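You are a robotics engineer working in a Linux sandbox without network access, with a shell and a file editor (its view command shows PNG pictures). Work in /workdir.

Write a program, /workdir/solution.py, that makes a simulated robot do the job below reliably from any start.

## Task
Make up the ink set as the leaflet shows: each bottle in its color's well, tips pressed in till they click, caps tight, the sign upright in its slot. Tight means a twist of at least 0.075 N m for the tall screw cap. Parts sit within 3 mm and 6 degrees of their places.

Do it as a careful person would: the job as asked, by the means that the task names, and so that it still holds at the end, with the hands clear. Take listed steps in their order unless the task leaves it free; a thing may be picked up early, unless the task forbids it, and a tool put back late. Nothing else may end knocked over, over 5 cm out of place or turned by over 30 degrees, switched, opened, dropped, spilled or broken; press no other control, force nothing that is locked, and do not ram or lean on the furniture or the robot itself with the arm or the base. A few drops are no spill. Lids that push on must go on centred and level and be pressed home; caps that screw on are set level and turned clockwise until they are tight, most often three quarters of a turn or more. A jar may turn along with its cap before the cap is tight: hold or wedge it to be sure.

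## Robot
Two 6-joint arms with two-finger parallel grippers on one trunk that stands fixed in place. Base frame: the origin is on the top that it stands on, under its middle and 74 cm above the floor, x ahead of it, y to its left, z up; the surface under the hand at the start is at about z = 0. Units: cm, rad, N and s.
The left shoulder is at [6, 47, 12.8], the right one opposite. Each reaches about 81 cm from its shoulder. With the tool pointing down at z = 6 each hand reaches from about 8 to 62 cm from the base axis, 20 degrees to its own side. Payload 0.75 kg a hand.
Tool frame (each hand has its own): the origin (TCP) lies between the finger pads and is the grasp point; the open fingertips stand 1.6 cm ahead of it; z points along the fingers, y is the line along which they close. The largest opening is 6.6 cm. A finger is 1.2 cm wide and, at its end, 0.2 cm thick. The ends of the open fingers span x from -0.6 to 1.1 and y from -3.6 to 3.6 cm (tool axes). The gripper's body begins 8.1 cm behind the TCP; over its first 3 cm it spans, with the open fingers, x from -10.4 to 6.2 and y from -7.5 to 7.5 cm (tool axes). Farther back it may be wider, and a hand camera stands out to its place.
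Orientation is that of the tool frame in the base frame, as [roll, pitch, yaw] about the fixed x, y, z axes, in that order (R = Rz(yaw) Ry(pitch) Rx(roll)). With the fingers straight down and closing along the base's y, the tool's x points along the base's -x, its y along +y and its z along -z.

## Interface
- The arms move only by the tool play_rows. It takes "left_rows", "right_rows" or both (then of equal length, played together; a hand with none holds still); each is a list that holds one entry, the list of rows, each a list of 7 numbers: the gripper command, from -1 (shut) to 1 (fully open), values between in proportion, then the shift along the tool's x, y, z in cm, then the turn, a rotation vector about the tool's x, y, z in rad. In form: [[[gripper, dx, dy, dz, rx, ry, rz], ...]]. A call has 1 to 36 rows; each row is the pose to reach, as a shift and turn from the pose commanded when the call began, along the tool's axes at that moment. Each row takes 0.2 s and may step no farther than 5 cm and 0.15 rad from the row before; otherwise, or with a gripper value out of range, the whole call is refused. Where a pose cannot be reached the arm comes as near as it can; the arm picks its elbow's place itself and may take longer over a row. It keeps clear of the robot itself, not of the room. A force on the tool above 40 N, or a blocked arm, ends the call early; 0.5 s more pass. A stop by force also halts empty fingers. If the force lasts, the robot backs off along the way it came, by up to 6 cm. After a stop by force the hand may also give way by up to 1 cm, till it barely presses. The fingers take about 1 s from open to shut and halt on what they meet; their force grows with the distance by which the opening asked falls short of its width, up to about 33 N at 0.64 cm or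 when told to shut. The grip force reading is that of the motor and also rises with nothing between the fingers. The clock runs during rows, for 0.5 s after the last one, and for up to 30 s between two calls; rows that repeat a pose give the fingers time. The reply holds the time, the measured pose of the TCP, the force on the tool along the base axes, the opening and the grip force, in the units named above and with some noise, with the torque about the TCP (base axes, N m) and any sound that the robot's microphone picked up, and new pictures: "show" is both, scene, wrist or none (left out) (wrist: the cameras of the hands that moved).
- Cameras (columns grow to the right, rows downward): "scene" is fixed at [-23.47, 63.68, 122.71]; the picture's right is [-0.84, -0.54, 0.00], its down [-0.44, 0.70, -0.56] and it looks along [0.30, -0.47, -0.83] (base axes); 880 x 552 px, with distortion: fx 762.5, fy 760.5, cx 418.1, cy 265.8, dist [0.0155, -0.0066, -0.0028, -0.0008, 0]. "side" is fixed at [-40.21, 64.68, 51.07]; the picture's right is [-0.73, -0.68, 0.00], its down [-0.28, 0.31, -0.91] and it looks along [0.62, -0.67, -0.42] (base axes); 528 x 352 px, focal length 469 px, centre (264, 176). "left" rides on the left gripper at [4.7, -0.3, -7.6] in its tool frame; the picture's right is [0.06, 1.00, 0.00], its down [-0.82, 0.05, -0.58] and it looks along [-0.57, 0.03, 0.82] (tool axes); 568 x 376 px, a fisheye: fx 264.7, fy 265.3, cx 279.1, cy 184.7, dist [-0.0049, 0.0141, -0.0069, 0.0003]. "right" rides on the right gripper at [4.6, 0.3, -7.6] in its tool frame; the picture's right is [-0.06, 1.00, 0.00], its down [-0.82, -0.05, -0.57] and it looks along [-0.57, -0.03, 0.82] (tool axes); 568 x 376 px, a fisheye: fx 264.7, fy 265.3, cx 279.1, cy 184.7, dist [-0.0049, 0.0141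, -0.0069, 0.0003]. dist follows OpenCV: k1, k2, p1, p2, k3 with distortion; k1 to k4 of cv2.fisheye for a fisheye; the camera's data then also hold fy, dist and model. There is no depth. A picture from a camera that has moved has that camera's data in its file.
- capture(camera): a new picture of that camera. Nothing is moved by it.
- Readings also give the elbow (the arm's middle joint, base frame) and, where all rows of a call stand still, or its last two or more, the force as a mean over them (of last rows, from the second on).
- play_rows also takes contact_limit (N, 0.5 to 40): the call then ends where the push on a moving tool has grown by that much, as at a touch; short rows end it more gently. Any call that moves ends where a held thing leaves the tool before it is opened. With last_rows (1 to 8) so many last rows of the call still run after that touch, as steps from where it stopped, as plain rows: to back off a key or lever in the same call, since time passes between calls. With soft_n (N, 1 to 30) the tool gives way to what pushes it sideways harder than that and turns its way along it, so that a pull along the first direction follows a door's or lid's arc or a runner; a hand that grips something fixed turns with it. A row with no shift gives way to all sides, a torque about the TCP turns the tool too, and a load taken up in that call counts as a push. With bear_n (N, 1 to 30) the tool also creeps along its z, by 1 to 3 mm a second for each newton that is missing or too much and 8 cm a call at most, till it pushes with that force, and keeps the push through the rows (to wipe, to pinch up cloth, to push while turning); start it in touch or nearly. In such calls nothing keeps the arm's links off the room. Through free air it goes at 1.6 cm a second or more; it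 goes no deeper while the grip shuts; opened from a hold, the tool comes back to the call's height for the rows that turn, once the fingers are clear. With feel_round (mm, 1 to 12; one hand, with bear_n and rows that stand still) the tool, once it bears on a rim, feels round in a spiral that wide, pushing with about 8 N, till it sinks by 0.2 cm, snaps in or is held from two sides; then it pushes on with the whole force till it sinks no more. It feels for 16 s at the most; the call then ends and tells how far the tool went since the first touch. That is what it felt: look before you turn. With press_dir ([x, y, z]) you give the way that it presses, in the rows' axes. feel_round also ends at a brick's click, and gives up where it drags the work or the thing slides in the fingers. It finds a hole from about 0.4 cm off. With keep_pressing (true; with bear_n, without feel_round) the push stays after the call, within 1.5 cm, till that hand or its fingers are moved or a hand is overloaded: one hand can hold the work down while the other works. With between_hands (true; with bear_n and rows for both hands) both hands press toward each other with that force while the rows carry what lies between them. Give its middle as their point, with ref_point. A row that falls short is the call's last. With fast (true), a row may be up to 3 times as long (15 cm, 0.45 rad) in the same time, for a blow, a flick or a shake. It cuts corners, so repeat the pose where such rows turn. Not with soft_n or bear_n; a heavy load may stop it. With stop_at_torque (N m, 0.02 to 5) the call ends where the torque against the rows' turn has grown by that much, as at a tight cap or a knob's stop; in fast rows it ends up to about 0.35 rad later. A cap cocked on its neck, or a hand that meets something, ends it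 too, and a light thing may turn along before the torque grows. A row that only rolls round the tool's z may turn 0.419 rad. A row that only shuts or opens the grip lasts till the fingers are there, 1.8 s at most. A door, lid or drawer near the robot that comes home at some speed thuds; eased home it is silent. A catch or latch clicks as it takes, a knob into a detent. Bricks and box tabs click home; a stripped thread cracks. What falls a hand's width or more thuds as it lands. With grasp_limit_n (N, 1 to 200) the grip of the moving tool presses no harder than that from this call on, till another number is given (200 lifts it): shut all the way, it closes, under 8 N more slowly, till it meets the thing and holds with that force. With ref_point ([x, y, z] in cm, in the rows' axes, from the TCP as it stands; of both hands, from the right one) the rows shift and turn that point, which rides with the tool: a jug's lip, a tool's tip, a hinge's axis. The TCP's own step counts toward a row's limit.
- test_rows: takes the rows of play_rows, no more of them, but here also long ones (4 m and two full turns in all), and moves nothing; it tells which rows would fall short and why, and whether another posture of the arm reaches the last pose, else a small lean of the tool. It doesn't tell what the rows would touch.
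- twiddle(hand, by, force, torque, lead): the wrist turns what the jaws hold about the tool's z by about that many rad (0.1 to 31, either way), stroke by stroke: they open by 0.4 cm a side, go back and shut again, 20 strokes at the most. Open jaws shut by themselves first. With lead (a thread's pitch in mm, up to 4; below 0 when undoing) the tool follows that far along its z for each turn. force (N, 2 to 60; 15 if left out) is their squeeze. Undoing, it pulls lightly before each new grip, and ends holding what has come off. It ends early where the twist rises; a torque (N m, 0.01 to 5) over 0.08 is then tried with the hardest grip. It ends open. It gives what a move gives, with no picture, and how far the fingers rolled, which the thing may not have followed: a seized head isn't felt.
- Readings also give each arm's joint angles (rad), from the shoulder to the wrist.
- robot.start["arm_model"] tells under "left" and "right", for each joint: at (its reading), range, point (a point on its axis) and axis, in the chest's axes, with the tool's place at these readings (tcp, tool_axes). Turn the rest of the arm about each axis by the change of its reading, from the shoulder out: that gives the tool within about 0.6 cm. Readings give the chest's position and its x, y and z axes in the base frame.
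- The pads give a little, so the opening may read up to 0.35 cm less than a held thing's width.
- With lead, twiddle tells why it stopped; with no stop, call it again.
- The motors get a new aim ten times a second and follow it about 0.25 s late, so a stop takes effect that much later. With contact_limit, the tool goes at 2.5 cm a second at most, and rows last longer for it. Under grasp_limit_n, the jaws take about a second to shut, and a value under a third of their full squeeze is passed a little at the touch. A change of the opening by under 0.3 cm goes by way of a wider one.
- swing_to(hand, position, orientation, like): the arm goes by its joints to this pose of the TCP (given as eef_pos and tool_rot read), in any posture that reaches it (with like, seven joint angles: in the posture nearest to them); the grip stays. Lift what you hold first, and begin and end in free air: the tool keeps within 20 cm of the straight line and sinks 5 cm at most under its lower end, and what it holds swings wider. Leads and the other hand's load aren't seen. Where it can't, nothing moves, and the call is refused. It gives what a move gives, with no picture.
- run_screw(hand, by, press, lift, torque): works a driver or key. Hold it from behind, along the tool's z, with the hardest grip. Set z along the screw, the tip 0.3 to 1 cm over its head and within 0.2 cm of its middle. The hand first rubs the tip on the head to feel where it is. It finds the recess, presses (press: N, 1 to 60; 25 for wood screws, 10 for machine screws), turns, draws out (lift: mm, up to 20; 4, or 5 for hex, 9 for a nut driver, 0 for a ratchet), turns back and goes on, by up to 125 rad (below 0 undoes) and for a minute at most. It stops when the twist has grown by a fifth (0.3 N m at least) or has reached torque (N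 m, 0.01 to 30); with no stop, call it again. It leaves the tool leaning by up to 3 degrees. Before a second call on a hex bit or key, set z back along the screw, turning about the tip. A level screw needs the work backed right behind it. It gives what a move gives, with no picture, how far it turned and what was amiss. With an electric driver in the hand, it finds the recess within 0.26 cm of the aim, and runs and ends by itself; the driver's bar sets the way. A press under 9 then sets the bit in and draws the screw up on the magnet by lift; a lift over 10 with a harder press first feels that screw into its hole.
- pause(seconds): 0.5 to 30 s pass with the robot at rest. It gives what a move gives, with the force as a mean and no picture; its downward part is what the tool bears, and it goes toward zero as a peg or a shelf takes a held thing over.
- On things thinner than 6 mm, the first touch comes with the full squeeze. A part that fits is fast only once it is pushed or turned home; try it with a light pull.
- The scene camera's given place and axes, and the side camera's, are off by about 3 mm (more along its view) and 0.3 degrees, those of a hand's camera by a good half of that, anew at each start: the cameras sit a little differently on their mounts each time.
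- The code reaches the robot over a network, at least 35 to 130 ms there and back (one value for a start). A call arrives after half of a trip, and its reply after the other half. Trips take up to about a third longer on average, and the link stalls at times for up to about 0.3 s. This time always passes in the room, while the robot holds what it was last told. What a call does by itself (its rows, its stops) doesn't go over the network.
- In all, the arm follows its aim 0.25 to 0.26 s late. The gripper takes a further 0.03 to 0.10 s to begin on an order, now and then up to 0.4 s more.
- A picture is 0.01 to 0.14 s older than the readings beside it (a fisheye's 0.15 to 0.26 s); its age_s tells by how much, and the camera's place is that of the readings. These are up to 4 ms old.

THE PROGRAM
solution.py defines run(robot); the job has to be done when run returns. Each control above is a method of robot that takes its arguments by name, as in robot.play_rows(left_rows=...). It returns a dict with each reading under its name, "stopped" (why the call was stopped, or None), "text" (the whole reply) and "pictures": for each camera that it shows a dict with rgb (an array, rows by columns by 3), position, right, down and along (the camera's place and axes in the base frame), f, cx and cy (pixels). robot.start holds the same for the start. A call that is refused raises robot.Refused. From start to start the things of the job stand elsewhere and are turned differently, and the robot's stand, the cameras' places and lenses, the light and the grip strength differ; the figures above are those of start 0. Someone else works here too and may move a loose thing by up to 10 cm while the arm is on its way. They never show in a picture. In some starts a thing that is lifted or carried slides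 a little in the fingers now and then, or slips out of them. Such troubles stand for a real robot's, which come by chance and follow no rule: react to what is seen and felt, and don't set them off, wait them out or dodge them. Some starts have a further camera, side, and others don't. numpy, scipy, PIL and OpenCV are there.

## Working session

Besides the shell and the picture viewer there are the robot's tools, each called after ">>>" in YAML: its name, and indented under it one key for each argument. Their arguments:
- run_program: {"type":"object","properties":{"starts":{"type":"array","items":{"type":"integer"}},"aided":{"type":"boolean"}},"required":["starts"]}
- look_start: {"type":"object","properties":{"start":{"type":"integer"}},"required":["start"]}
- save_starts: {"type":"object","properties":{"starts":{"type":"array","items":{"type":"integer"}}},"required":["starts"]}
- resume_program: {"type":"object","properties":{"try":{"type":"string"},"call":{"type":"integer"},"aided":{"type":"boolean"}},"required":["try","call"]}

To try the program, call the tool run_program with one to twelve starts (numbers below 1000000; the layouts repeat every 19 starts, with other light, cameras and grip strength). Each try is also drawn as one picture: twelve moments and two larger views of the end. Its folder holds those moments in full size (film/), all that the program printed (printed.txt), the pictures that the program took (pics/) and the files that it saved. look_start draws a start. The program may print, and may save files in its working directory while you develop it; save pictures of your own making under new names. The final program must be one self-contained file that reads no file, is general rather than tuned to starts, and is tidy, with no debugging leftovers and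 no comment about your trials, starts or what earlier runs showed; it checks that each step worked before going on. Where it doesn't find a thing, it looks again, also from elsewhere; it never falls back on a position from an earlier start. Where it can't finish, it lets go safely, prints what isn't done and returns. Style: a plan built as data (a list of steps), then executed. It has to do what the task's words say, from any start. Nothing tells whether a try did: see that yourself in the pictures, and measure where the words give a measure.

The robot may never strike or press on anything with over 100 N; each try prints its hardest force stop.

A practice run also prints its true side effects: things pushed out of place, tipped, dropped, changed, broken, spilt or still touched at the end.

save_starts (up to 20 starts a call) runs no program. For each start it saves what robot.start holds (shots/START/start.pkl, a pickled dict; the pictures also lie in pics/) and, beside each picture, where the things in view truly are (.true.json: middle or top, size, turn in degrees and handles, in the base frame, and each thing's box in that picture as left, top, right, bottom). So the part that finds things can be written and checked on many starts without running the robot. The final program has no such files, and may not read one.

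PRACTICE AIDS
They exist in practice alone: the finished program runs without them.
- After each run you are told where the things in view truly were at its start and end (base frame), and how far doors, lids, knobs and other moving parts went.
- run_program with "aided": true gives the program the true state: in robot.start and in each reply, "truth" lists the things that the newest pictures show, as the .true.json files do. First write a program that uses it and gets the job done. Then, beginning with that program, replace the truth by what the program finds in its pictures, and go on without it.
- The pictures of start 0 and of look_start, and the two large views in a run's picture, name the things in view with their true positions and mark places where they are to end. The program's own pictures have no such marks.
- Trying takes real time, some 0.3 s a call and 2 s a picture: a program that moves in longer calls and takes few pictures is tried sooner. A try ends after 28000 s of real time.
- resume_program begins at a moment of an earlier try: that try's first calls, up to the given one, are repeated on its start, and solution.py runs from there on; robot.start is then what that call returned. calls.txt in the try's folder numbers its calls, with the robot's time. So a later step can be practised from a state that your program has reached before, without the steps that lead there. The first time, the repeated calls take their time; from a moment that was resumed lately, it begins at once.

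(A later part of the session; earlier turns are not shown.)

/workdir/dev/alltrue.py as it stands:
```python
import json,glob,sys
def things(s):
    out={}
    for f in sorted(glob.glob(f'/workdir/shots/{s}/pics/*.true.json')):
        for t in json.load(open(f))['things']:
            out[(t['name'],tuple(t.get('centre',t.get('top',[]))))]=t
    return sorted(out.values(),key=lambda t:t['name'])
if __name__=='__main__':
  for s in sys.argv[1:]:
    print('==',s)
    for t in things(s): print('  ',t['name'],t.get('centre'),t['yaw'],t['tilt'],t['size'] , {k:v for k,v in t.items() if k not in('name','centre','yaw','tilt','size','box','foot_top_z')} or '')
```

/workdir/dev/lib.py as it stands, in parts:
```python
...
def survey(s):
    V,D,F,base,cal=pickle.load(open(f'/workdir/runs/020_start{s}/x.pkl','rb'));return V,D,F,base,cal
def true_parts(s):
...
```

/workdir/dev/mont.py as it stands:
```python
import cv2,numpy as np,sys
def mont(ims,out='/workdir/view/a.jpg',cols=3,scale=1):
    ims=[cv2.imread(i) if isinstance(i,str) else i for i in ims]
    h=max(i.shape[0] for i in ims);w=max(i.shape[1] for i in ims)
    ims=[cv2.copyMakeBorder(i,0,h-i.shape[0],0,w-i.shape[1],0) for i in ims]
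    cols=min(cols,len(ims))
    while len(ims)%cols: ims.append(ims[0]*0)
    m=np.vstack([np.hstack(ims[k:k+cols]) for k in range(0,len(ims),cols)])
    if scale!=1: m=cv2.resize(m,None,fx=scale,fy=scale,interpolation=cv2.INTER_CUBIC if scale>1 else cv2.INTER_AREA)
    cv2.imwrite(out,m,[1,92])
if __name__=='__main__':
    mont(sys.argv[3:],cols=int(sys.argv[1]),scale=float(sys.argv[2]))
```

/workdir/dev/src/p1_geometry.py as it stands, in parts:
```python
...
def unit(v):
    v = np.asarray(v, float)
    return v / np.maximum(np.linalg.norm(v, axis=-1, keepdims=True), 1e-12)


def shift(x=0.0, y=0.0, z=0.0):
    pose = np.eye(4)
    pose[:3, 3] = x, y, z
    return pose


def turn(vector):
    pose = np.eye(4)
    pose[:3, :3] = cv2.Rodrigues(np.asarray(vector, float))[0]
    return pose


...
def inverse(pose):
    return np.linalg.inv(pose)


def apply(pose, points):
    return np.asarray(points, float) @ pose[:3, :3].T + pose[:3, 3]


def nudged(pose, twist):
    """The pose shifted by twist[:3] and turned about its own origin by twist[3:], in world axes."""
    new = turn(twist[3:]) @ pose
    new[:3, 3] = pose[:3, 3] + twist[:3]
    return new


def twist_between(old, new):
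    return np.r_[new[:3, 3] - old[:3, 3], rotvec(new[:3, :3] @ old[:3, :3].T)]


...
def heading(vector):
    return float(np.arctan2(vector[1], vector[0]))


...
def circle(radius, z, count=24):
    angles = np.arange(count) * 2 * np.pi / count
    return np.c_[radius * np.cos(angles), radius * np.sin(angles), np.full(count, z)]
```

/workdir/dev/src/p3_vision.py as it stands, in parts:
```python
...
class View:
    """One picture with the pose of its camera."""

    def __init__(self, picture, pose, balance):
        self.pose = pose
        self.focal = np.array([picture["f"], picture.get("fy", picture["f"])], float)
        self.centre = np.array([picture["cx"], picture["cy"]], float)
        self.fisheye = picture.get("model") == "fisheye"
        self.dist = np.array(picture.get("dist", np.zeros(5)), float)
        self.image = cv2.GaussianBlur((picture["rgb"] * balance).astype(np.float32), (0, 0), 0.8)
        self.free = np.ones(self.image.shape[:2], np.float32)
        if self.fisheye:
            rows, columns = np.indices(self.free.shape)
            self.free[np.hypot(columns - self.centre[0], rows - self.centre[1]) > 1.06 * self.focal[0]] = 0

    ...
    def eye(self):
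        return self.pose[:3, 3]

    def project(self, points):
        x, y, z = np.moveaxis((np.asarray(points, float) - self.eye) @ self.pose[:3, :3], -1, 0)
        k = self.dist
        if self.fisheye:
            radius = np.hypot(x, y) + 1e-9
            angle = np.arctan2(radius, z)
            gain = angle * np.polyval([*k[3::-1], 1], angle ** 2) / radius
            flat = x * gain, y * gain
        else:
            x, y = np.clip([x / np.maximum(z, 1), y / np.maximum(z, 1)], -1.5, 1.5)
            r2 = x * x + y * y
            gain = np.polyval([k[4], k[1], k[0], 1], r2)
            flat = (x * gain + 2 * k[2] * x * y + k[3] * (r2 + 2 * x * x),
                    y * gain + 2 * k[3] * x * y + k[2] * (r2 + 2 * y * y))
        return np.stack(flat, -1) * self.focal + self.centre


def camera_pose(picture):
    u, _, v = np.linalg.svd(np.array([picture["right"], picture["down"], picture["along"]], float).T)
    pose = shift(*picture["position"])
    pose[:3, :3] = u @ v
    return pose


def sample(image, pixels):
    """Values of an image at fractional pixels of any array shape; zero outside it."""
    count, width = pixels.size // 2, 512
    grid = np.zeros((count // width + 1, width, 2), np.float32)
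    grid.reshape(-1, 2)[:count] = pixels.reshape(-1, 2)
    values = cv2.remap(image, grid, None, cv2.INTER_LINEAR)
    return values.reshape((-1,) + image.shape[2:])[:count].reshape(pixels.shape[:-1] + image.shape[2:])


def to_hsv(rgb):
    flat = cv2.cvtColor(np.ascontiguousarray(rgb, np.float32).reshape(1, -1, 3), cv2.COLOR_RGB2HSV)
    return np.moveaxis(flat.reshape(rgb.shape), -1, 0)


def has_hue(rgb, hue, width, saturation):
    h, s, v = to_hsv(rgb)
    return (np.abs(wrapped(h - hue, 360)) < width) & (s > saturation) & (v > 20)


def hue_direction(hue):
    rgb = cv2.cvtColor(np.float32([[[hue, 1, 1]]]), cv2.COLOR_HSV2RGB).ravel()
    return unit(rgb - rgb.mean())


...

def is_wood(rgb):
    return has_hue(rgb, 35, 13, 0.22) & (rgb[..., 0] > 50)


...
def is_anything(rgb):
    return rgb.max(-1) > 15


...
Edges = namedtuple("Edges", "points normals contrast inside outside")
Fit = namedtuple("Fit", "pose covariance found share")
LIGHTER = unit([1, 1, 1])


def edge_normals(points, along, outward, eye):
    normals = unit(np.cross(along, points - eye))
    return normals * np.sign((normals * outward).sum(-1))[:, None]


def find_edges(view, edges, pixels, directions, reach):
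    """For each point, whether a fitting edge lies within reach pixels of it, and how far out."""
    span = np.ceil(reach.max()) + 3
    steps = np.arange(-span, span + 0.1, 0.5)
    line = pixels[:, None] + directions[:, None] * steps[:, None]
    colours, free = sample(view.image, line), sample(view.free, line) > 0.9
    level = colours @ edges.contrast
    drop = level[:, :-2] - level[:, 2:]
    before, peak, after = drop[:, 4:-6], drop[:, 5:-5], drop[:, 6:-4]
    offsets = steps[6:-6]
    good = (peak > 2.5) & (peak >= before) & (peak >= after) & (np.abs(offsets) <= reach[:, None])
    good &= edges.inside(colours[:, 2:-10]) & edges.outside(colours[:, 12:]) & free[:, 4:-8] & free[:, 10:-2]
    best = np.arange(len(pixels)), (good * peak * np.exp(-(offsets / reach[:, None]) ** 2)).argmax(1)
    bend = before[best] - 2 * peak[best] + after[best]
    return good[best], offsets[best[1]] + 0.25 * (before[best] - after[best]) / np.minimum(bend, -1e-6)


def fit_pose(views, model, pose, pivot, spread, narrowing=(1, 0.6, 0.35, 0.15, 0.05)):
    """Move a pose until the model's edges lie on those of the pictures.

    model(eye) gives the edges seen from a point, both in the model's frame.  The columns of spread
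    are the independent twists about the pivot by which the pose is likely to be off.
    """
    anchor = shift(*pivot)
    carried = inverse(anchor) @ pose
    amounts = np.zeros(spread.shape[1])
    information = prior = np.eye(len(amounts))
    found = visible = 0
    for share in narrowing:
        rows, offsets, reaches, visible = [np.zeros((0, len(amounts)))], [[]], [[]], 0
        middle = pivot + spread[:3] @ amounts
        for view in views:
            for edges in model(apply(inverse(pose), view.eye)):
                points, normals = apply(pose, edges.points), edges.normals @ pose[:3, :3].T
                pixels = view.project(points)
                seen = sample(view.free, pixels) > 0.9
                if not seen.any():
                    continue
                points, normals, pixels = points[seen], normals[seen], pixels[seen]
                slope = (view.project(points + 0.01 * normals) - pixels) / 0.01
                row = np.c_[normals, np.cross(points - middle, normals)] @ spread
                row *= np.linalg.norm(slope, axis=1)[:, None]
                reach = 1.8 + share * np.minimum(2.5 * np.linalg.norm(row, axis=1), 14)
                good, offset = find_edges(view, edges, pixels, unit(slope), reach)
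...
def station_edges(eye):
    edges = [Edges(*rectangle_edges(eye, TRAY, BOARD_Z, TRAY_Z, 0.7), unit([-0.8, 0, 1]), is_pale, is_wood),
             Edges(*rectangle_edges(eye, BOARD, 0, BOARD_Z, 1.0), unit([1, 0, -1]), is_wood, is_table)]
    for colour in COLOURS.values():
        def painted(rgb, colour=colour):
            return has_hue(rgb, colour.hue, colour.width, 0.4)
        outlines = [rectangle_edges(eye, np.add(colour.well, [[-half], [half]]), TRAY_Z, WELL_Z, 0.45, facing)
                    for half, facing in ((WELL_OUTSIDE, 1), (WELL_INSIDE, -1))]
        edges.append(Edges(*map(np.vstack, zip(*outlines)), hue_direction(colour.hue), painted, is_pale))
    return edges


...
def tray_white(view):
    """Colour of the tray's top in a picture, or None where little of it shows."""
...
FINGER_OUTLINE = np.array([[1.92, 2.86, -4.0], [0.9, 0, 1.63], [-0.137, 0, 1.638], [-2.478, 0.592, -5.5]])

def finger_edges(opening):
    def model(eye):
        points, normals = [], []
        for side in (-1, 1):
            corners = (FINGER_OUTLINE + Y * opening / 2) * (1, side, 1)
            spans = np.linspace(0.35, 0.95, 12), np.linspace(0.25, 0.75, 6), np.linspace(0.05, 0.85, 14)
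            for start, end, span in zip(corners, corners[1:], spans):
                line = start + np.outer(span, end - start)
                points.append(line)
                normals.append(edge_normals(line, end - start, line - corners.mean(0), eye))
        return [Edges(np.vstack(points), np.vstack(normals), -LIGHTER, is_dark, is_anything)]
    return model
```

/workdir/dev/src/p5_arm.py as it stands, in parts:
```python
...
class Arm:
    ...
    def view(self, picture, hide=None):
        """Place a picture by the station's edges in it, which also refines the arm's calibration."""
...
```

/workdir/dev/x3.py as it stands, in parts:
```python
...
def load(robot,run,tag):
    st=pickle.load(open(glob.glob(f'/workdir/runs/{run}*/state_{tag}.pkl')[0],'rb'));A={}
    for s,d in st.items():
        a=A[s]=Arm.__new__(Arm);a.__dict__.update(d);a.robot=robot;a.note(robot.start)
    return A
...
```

View /workdir/view/a.jpg

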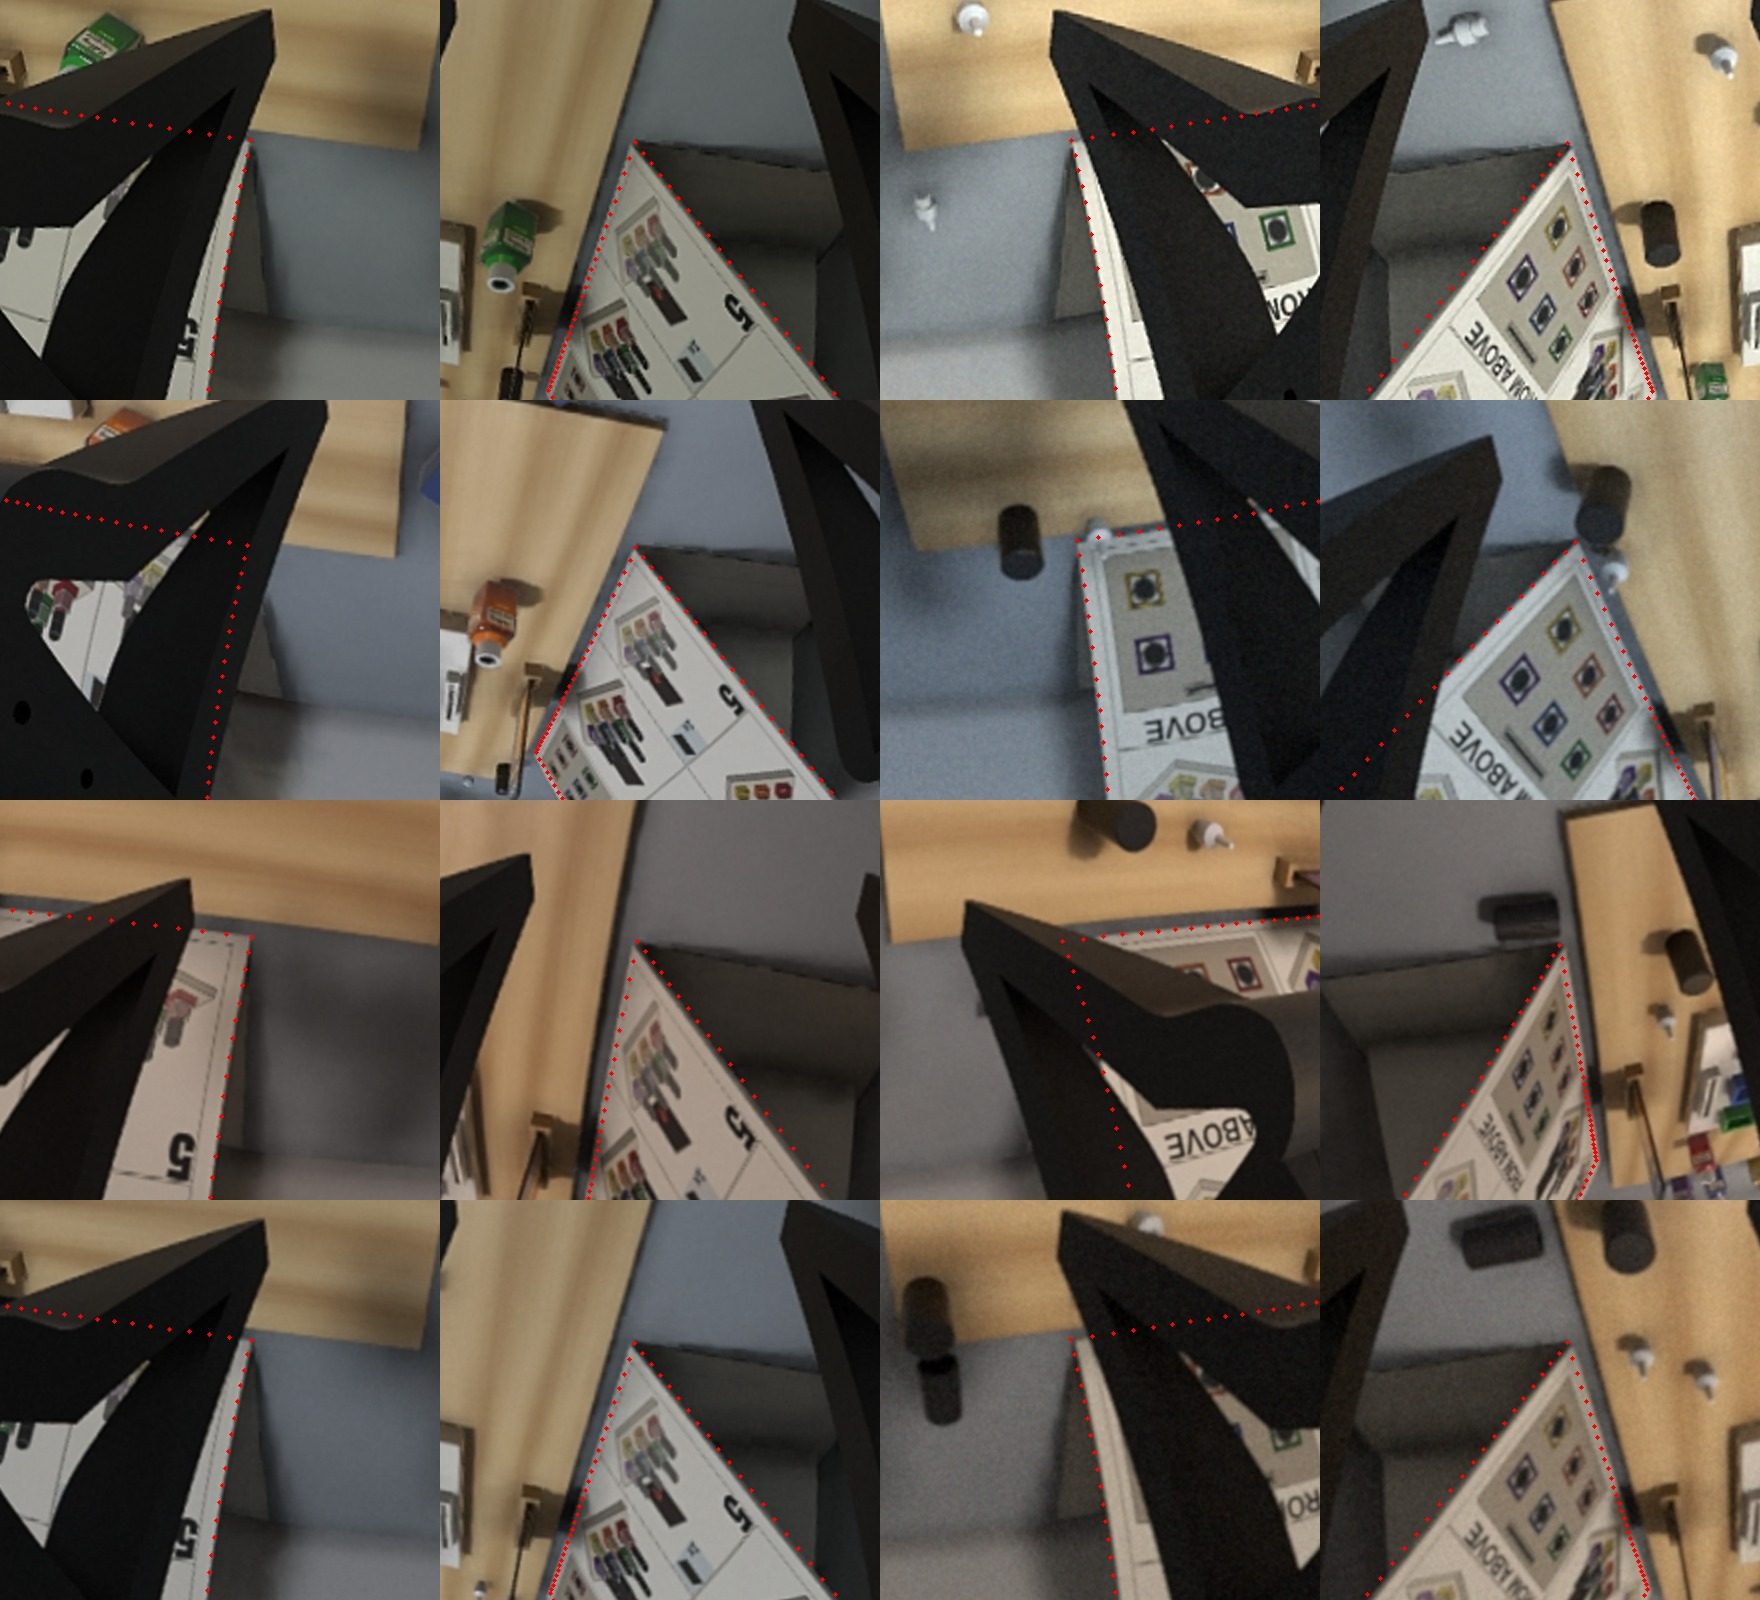

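```bash
cd /workdir/dev; cat >> src/p1_geometry.py <<'E'
Solid = namedtuple("Solid", "pose half round")


def block(low, high, pose=np.eye(4)):
    return Solid(pose @ shift(*np.add(low, high) / 2), np.subtract(high, low) / 2, False)


def post(radius, bottom, top, pose=np.eye(4)):
    return block((-radius, -radius, bottom), (radius, radius, top), pose)._replace(round=True)


def rod(start, end, radius):
    along = np.subtract(end, start)
    pose = shift(*start) @ turn(Z * heading(along)) @ turn(Y * np.arccos(unit(along)[2]))
    return post(radius, 0, np.linalg.norm(along), pose)


def moved(pose, solids):
    return [solid._replace(pose=pose @ solid.pose) for solid in solids]


class Obstacles:
    """Blocks and posts that things must keep clear of and that cameras cannot see through."""

    def __init__(self, solids):
        self.frames = inverse(np.array([solid.pose for solid in solids]))
        self.half = np.array([solid.half for solid in solids])[:, :, None]
        self.round = np.array([solid.round for solid in solids])[:, None]

    def local(self, points, chosen=slice(None)):
        return self.frames[chosen, :3, :3] @ points.T + self.frames[chosen, :3, 3:]

    def distances(self, points, chosen=slice(None)):
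        local, half = np.abs(self.local(points, chosen)), self.half[chosen]
        x, y, z = np.moveaxis(local - half, 1, 0)
        x = np.where(self.round[chosen], np.sqrt(local[:, 0] ** 2 + local[:, 1] ** 2) - half[:, 0], x)
        y = np.where(self.round[chosen], -np.inf, y)
        outside = np.sqrt(sum(np.maximum(gap, 0) ** 2 for gap in (x, y, z)))
        return outside + np.minimum(np.maximum(np.maximum(x, y), z), 0)

    def clearance(self, points, enough=3.0):
        """The least distance of these points from any obstacle; more than enough counts as enough."""
        middle = points.mean(0, keepdims=True)
        near = self.distances(middle)[:, 0] < np.sqrt(((points - middle) ** 2).sum(1).max()) + enough
        return self.distances(points, near).min(initial=enough)

    def hide(self, eye, points):
        start = self.local(eye[None])
        ray = self.local(points) - start + 1e-9
        first, second = (-self.half - start) / ray, (self.half - start) / ray
        enters, leaves = np.minimum(first, second).max(1), np.maximum(first, second).min(1)
        return ((enters < leaves) & (enters > 0) & (enters < 1)).any(0)


E
cat > src/p2_models.py <<'E'
# ---------------------------------------------------------------------------------------------
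# The station and the parts
# ---------------------------------------------------------------------------------------------

Colour = namedtuple("Colour", "hue width well")
COLOURS = {
    "red": Colour(356, 14, (-3.4, 7.0)),
    "orange": Colour(22, 10, (-3.4, 0.0)),
    "yellow": Colour(52, 11, (-3.4, -7.0)),
    "green": Colour(130, 35, (3.4, 7.0)),
    "blue": Colour(222, 18, (3.4, 0.0)),
    "purple": Colour(268, 24, (3.4, -7.0)),
}
BOARD_Z, TRAY_Z, WELL_Z = 1.2, 3.05, 4.65
BOARD = np.array([[-16.3, -31.27], [17.42, 31.27]])
TRAY = np.array([[-7.34, -10.68], [8.69, 10.68]])
WELL_OUTSIDE, WELL_INSIDE = 1.85, 1.5
SLOT_X, SLOT_Z, HOLDER_X = 7.55, 4.3, 13.95
LEAFLET = shift(19.2) @ turn(Y * np.radians(30))

FLOORS = [block((-200, -200, -9), (200, 200, 0)), block((*BOARD[0], -9), (*BOARD[1], BOARD_Z))]
FIXTURES = [block((*TRAY[0], 0), (*TRAY[1], TRAY_Z)),
            block((-0.6, -4.5, 0), (0.6, 4.5, SLOT_Z), shift(SLOT_X)),
            block((-0.9, -4.8, 0), (0.9, 4.8, 2.6), shift(HOLDER_X)),
            block((0, -21, 0), (0.6, 21, 30), LEAFLET),
            block((19.2, -21, 0), (35, 21, 0.2)),
            block((34.5, -200, 0), (50, 200, 200))]
FIXTURES += [block((-WELL_OUTSIDE,) * 3, (WELL_OUTSIDE, WELL_OUTSIDE, WELL_Z), shift(*colour.well))
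             for colour in COLOURS.values()]
FIXTURES += [post(1.0, 0, 2.0, shift(x, y)) for x in (-5.0, -11.0) for y in (-16.1, -22.1, -28.1)]

# A kind of part: its height, half its width, the outline (radius, z) of what is round about it, and
# the solids that stand for it as an obstacle.
Kind = namedtuple("Kind", "name height radius profile solids")
BOTTLE = Kind("bottle", 6.2, 1.4, [(0, 4.9), (0.88, 4.9), (0.88, 6.2), (0, 6.2)],
              [block((-1.4, -1.4, 0), (1.4, 1.4, 4.5)), post(0.9, 4.5, 6.2)])
TIP = Kind("tip", 3.2, 0.75,
           [(0, 0), (0.55, 0), (0.55, 0.7), (0.75, 0.7), (0.75, 1.6), (0.3, 2.0), (0.18, 3.2), (0, 3.2)],
           [post(0.75, 0, 2.0), post(0.4, 2.0, 3.2)])
CAP = Kind("cap", 4.2, 1.25, [(0, 0), (1.25, 0), (1.25, 2.0), (1.2, 4.1), (1.1, 4.2), (0, 4.2)], [post(1.25, 0, 4.2)])
SIGN = Kind("sign", 12.5, 0.15, [], [block((-0.15, -4, 0), (0.15, 4, 12.5))])


def floor_height(points):
    """Height of the table, the board or the tray under these points."""
    flat = np.asarray(points)[..., :2]
    on_board, on_tray = (((flat > low) & (flat < high)).all(-1) for low, high in (BOARD, TRAY))
    return np.where(on_tray, TRAY_Z, on_board * BOARD_Z)


def standing(x, y, yaw=0.0):
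    return shift(x, y, floor_height((x, y))) @ turn(Z * yaw)


def lying(kind, x, y, yaw):
    return standing(x, y, yaw) @ shift(-kind.height / 2, 0, kind.radius) @ turn(Y * np.pi / 2)


E
python - <<'E'
s=open('/workdir/dev/src/p3_vision.py').read()
s=s.replace('''    level = colours @ edges.contrast
    drop = level[:, :-2] - level[:, 2:]
''','''    drop = ((colours[:, :-2] - colours[:, 2:]) @ np.atleast_2d(edges.contrast).T).max(-1)
''')
s=s.replace('''LIGHTER = unit([1, 1, 1])
''','''LIGHTER, BLUER = unit([1, 1, 1]), unit([-0.8, 0, 1])
ANY_CHANGE = unit([v for v in itertools.product((-1, 0, 1), repeat=3) if any(v)])
''').replace("unit([-0.8, 0, 1]), is_pale","BLUER, is_pale")
s=s.replace('''def fit_pose(views, model, pose, pivot, spread, narrowing''','''def fit_pose(views, model, pose, pivot, spread, others=(), narrowing''')
s=s.replace("seen = sample(view.free, pixels) > 0.9","seen = view.sees(points, blockers)")
s=s.replace('''        for view in views:
            for edges''','''        for view, blockers in sights:
            for edges''').replace('''    found = visible = 0
''','''    found = visible = 0
    sights = [(view, view.blockers(others)) for view in views]
''')
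s=s.replace('''    def __init__(self, picture, pose, balance):
        self.pose = pose
''','''    def __init__(self, picture, pose, balance, solids=()):
        self.pose, self.solids = pose, list(solids)
''')
s=s.replace('''        return np.stack(flat, -1) * self.focal + self.centre
''','''        return np.stack(flat, -1) * self.focal + self.centre

    def scale(self, points):
        """Pixels per cm at these points."""
        return self.focal[0] / np.linalg.norm(points - self.eye, axis=-1)

    def blockers(self, others):
        solids = self.solids + list(others)
        return Obstacles(solids) if solids else None

    def sees(self, points, blockers):
        seen = sample(self.free, self.project(points)) > 0.9
        if blockers:
            seen[seen] = ~blockers.hide(self.eye, points[seen])
        return seen

    def cover(self, outline):
        """Rule out the part of the picture within a closed line of points."""
        dense = np.vstack([np.linspace(a, b, 12) for a, b in zip(outline, np.roll(outline, -1, 0))])
        polygon = [np.round(self.project(dense)).astype(np.int32)]
        cv2.fillPoly(self.free, polygon, 0)
        cv2.polylines(self.free, polygon, True, 0, 3)
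''')
s=s.replace('''

def finger_edges''','''
FINGER_ROOT = np.array([[-3.2, 0.3, -5.6], [-4, 0.3, -7.5], [-4, 9, -9.5], [2.7, 9, -8.5], [2.75, 7, -4.2], [2.75, 3.1, -4.6]])


def finger_edges''').replace('''-5.5]])

FINGER_ROOT''','''-5.5]])
FINGER_ROOT''')
s=s.rstrip()+'''


def ring_edges(eye, radius, z, facing=1):
    points = circle(radius, z, int(10 + 22 * radius))
    outward = unit(points * (1, 1, 0)) * facing
    return points, edge_normals(points, np.cross(Z, outward), outward, eye)


def meets_profile(profile, eye, points):
    """Whether the lines of sight through these points meet a round body."""
    rays = points[:, None] + unit(points - eye)[:, None] * np.arange(-4, 4, 0.15)[:, None]
    radii, heights = np.transpose(profile)
    return (np.hypot(rays[..., 0], rays[..., 1]) < np.interp(rays[..., 2], heights, radii, 0, 0)).any(1)


def profile_edges(profile, eye):
    """Outline of a round body as points and normals."""
    corners = np.array(profile, float)
    faces = unit(np.diff(corners, axis=0)[:, ::-1] * (1, -1))
    points, normals = [], []
    for start, end, (out, up), before in zip(corners[1:], corners[2:], faces[1:], faces):
        if before[0] * up - before[1] * out > 0:
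            ring = circle(*start, int(10 + 22 * start[0]))
            radial = unit(ring * (1, 1, 0))
            below, above = radial * before[0] + Z * before[1], radial * out + Z * up
            rim = ((eye - ring) * below).sum(1) * ((eye - ring) * above).sum(1) < 0
            points.append(ring[rim])
            normals.append(edge_normals(ring, np.cross(Z, radial), below + above, eye)[rim])
        cosine = (start[0] - up * (eye[2] - start[1]) / (out + 1e-9)) / (np.hypot(*eye[:2]) + 1e-9)
        for angle in heading(eye) + np.arccos(cosine) * np.array([-1, 1]) if abs(cosine) < 1 else ():
            axes = np.array([[np.cos(angle), np.sin(angle), 0], Z])
            count = round(np.linalg.norm(np.cross((end - start) @ axes, unit(eye))) / 0.22)
            points.append((start + np.outer((np.arange(count) + 0.5) / max(count, 1), end - start)) @ axes)
            normals.append(np.tile((out, up) @ axes, (count, 1)))
    points, normals = np.vstack(points), np.vstack(normals)
    clear = ~meets_profile(profile, eye, points + 0.08 * normals)
    return points[clear], normals[clear]


def box_edges(low, high, eye, step=0.25):
    """Outline of a block as points and normals."""
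    bounds = np.array([low, high], float)
    front = np.array([eye < bounds[0], eye > bounds[1]])
    points, normals = [], []
    for axis, first, second in itertools.product(range(3), (0, 1), (0, 1)):
        a, b = (axis + 1) % 3, (axis + 2) % 3
        if front[first, a] != front[second, b]:
            along = np.eye(3)[axis]
            count = int(np.linalg.norm(np.cross(along, unit(eye - bounds.mean(0)))) * (high[axis] - low[axis]) / step)
            line = np.outer(np.linspace(low[axis], high[axis], count + 2)[1:-1], along)
            line[:, a], line[:, b] = bounds[first, a], bounds[second, b]
            points.append(line)
            normals.append(edge_normals(line, along, line - bounds.mean(0), eye))
    return np.vstack(points), np.vstack(normals)


def tip_edges(eye):
    return [Edges(*profile_edges(TIP.profile, eye), ANY_CHANGE, is_grey, is_anything)]


def cap_edges(eye):
    return [Edges(*profile_edges(CAP.profile, eye), -LIGHTER, is_dark, is_anything)]


def bottle_edges(colour):
    def inked(rgb):
        return has_hue(rgb, colour.hue, colour.width + 4, 0.3)

    def model(eye):
        tint = hue_direction(colour.hue)
        points, normals = box_edges((-1.27, -1.27, 0.15), (1.27, 1.27, 3.9), eye)
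        clear = ~meets_profile([(1.2, 4.4), (0.9, 4.9), (0.9, 6.2)], eye, points + 0.1 * normals)
        edges = [Edges(points[clear], normals[clear], [tint, unit(tint - LIGHTER)], inked, is_anything),
                 Edges(*profile_edges(BOTTLE.profile, eye), ANY_CHANGE, is_grey, is_anything)]
        if unit(eye - Z * BOTTLE.height)[2] > 0.4:
            edges.append(Edges(*ring_edges(eye, 0.57, BOTTLE.height, -1), LIGHTER, is_grey, is_anything))
        return edges
    return model


'''
s=s.replace('''def is_wood''','''def is_grey(rgb):
    return rgb.min(-1) > 0.66 * rgb.max(-1)


def is_wood''').replace("return rgb.max(-1) > 15","return rgb.max(-1) > 0")
open('/workdir/dev/src/p3_vision.py','w').write(s)
E
cat >> lib.py <<'E'
def draw(v,items,zoom=4,size=110,gain=1.,centre=None):
    """crop round the first item, with model edges"""
    P=[]
    for model,pose in items:
        P+=[v.project(apply(pose,e.points)) for e in model(apply(inverse(pose),v.eye))]
    c=(np.vstack(P).max(0)+np.vstack(P).min(0))/2 if centre is None else v.project(centre)
    g=np.stack(np.meshgrid(*[np.arange(size*zoom)/zoom-size/2]*2),-1)+c
    im=np.ascontiguousarray(np.clip(sample(v.image,g)*gain+(sample(v.free,g)<.9)[...,None]*np.array([0,0,60]),0,255).astype(np.uint8)[...,::-1])
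    for k,Q in enumerate(P):
        for p in (Q-c+size/2)*zoom: cv2.circle(im,tuple(int(round(x)) for x in p),1,[(0,255,0),(0,0,255),(255,255,0),(255,0,255)][k%4],-1)
    return im
def hand_view(rec,balance=np.ones(3)):
    tag,pic,pose,m,o=rec;v=View(pic,m,balance)
    for s in(-1,1): v.cover((np.vstack([FINGER_OUTLINE,FINGER_ROOT])+Y*o/2)*(1,s,1))
    v.pose=pose;return v
E
cat > t.py <<'E'
from lib import *
V=pickle.load(open('/workdir/runs/005_start8/x.pkl','rb'))[0];V6=pickle.load(open('/workdir/runs/006_start8/views.pkl','rb'));V11=pickle.load(open('/workdir/runs/011_start8/views.pkl','rb'))
ims=[]
for recs,model,pose in (([r for r in V if r[0]=='bottle'],bottle_edges(COLOURS['blue']),standing(23.7-34.44,10.7,np.radians(-5))),(V6[6:8],bottle_edges(COLOURS['orange']),standing(31.3-34.44,34.6,np.radians(18))),([r for r in V if r[0]=='tip'],tip_edges,standing(15.6-34.44,-28.5)),([r for r in V if r[0]=='cap'],cap_edges,standing(39-34.44,-35))):
    vs=[hand_view(r) for r in recs]
    f=fit_pose(vs,model,pose,pose[:3,3],np.diag([.2,.2,.2,.001,.001,.05]));print(twist_between(pose,f.pose),f.found,f.share)
    ims+=[draw(v,[(model,f.pose)],*((8,55) if model is tip_edges else (2.5,176) if v is vs[-1] and len(vs)==2 else (4,110)),gain=1.5) for v in vs]
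mont(ims,cols=4)
E
python t.py
```

```text
[ 0.014  0.04  -0.098  0.    -0.     0.011] 198 0.55
[ 0.141 -0.107 -0.103 -0.    -0.    -0.012] 75 0.39893617021276595
[ 0.109  0.019 -0.066 -0.    -0.    -0.   ] 108 0.7058823529411765
[ 0.004 -0.062 -0.059  0.    -0.    -0.   ] 150 0.8021390374331551
```

View /workdir/view/a.jpg

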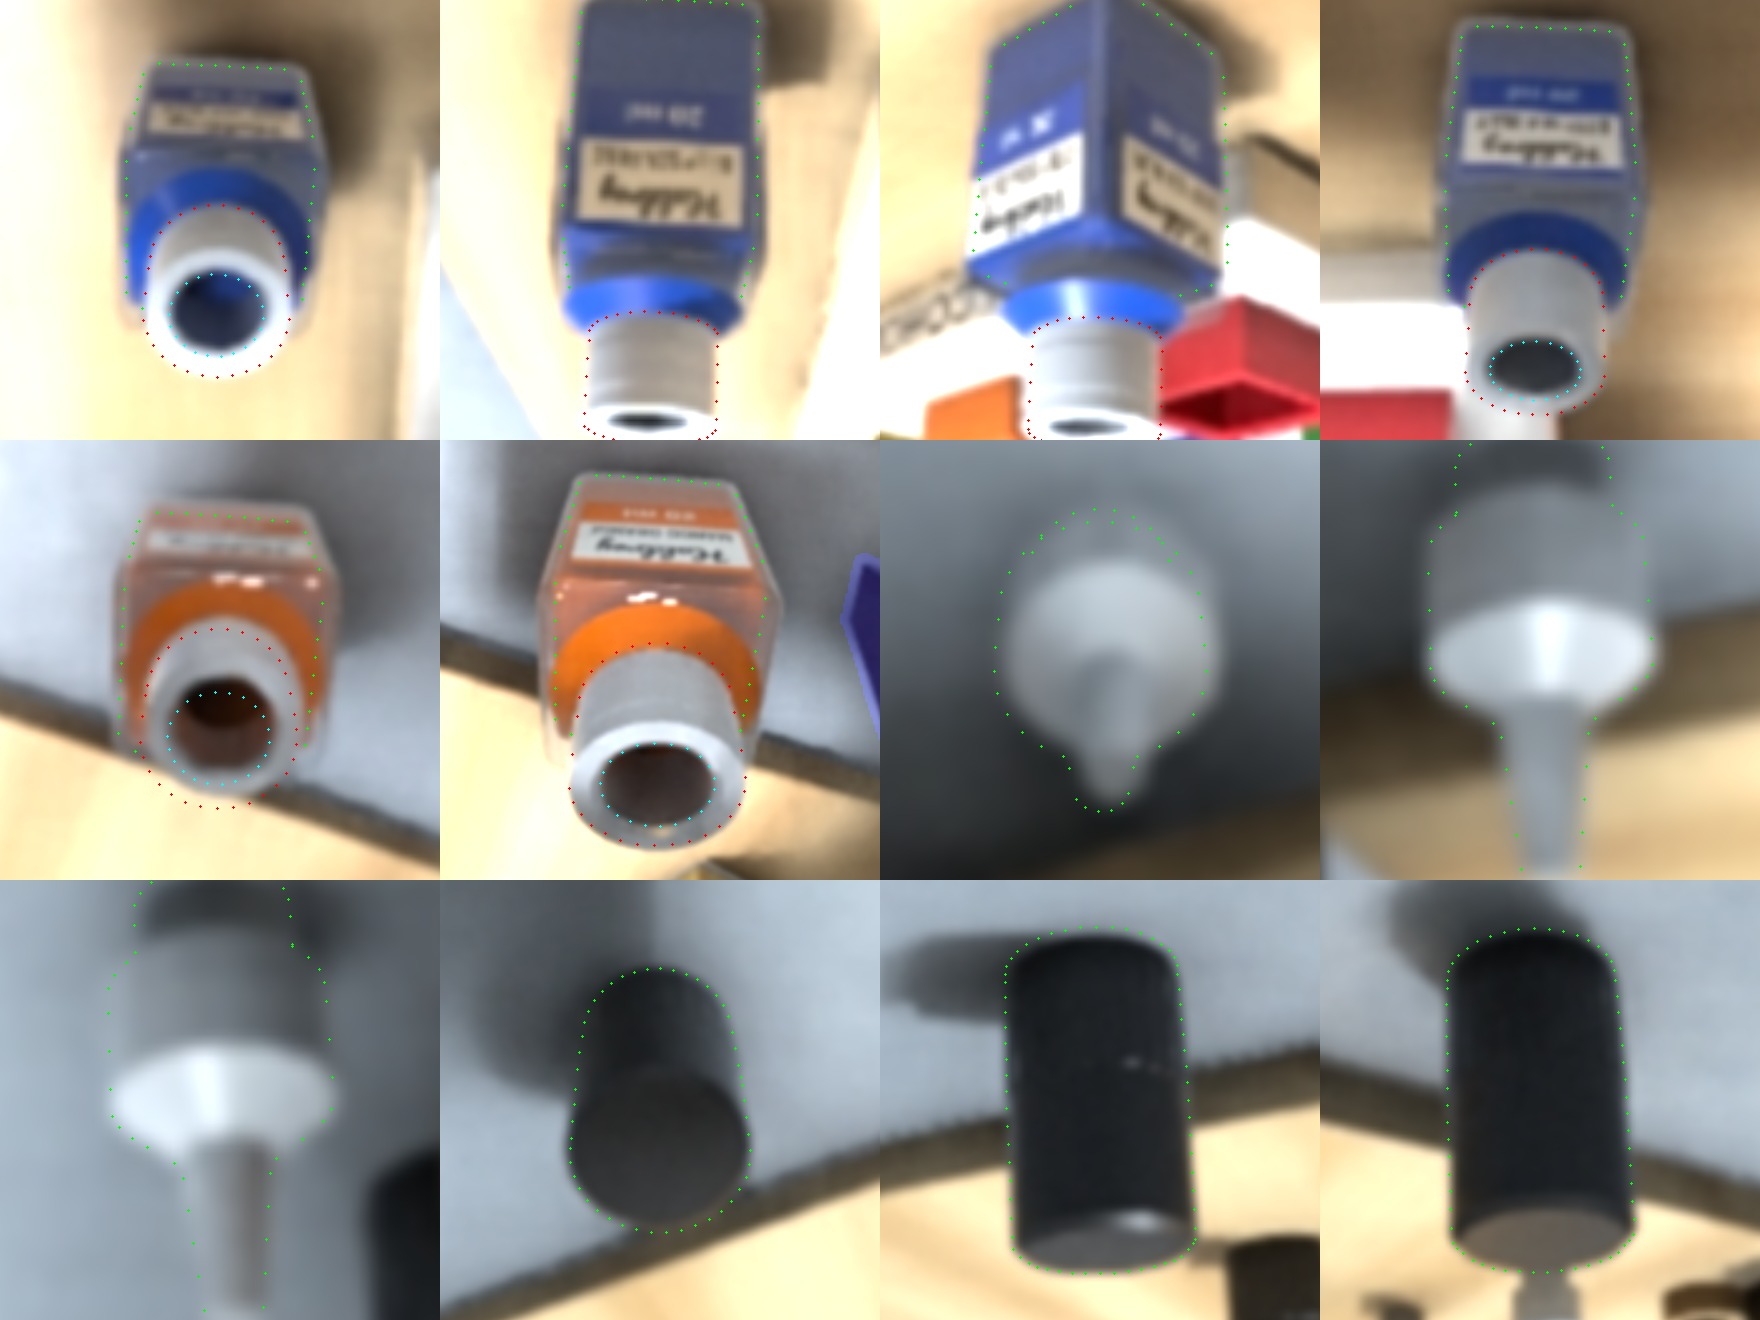

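```bash
cd /workdir/dev; cat > bundle.py <<'E'
import lib
from lib import *
names='tx0 ty0 tx1 ty1 bx0 by0 bx1 by1 TRAY_Z WELL_Z WO WI offx offy'.split()
p=np.r_[TRAY.ravel(),BOARD.ravel(),TRAY_Z,WELL_Z,WELL_OUTSIDE,WELL_INSIDE,0,0]
def setp(p):
    lib.TRAY=p[:4].reshape(2,2);lib.BOARD=p[4:8].reshape(2,2);lib.TRAY_Z,lib.WELL_Z,lib.WELL_OUTSIDE,lib.WELL_INSIDE=p[8:12]
data=[]
for s in (19,20,21,22,24,26,28,29,32,37):
    V=survey(s)[0];parts=[]
    for n,c,yaw,tilt in true_parts(s):
        if tilt>2 or 'sign' in n: continue
        k=BOTTLE if 'bottle' in n else TIP if 'tip' in n else CAP
        parts.append((k,(lambda eye,m=bottle_edges(COLOURS[n.split()[1]]):m(eye)[1:]) if k is BOTTLE else tip_edges if k is TIP else cap_edges,standing(*c[:2],np.radians(yaw))))
    for o in (0,7):
        w=tray_white(hand_view(V[o]))
        data+=[(hand_view(r,w.mean()/w),parts) for r in V[o:o+3]+V[o+5:o+7]]
for it in range(3):
    A=np.eye(len(p))*.1;b=np.zeros(len(p));res=[]
    for v,parts in data:
        def allpts(p):
            setp(p);E=station_edges(v.eye)
            for e in PE: E.append(e._replace(points=e.points+[p[12],p[13],0]))
            return E
        PE=[e._replace(points=apply(P,e.points),normals=e.normals@P[:3,:3].T) for k,m,P in parts if np.linalg.norm(P[:3,3]-v.eye)<38 for e in m(apply(inverse(P),v.eye))]
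        E=allpts(p);P0=np.vstack([e.points for e in E]);N=np.vstack([e.normals for e in E]);D=[np.vstack([e.points for e in allpts(p+d)]) for d in np.eye(len(p))*1e-6]
        if any(d.shape!=P0.shape for d in D): continue
        px=v.project(P0);sl=(v.project(P0+.01*N)-px)/.01;sc=np.linalg.norm(sl,axis=1)[:,None];ix=np.cumsum([0]+[len(e.points) for e in E])
        G,O=map(np.concatenate,zip(*[find_edges(v,e,px[a:c],unit(sl[a:c]),np.full(c-a,2.)) for e,a,c in zip(E,ix,ix[1:]) if c>a]))
        G[:ix[8]]&=~Obstacles([x for k,m,P in parts for x in moved(P,k.solids)]).hide(v.eye,P0[:ix[8]])
        J=(np.c_[N,np.cross(P0-v.eye,N)]*sc)[G];K=(np.array([((d-P0)*N).sum(1)/1e-6 for d in D]).T*sc)[G];O=O[G];x=np.zeros(6)
        for _ in range(4): w=1/(1+((O-J@x)/.7)**2);x=np.linalg.solve((J.T*w)@J+np.eye(6)*10,(J.T*w)@O)
        r=O-J@x;Kp=K-J@np.linalg.solve((J.T*w)@J+np.eye(6)*10,(J.T*w)@K);A+=(Kp.T*w)@Kp;b+=(Kp.T*w)@r;res+=list(r)
        v.pose=nudged(v.pose,-x)
    p=p+np.linalg.solve(A,b);print(len(res),np.median(np.abs(res)),dict(zip(names,p.round(3).tolist())))
print(np.sqrt(np.diag(np.linalg.inv(A))))
E
python bundle.py
```

```text
35660 0.25146072555118804 {'tx0': -7.312, 'ty0': -10.664, 'tx1': 8.659, 'ty1': 10.664, 'bx0': -16.317, 'by0': -31.351, 'bx1': 17.478, 'by1': 31.368, 'TRAY_Z': 3.192, 'WELL_Z': 4.747, 'WO': 1.849, 'WI': 1.494, 'offx': 0.029, 'offy': -0.002}
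35790 0.21597658308293144 {'tx0': -7.301, 'ty0': -10.657, 'tx1': 8.648, 'ty1': 10.657, 'bx0': -16.326, 'by0': -31.404, 'bx1': 17.498, 'by1': 31.408, 'TRAY_Z': 3.237, 'WELL_Z': 4.774, 'WO': 1.848, 'WI': 1.492, 'offx': 0.038, 'offy': -0.001}
35825 0.21432320946921507 {'tx0': -7.295, 'ty0': -10.654, 'tx1': 8.644, 'ty1': 10.653, 'bx0': -16.329, 'by0': -31.427, 'bx1': 17.506, 'by1': 31.423, 'TRAY_Z': 3.254, 'WELL_Z': 4.784, 'WO': 1.849, 'WI': 1.491, 'offx': 0.041, 'offy': -0.001}
[0.005 0.006 0.005 0.006 0.006 0.012 0.007 0.01  0.006 0.006 0.002 0.002 0.003 0.003]
```

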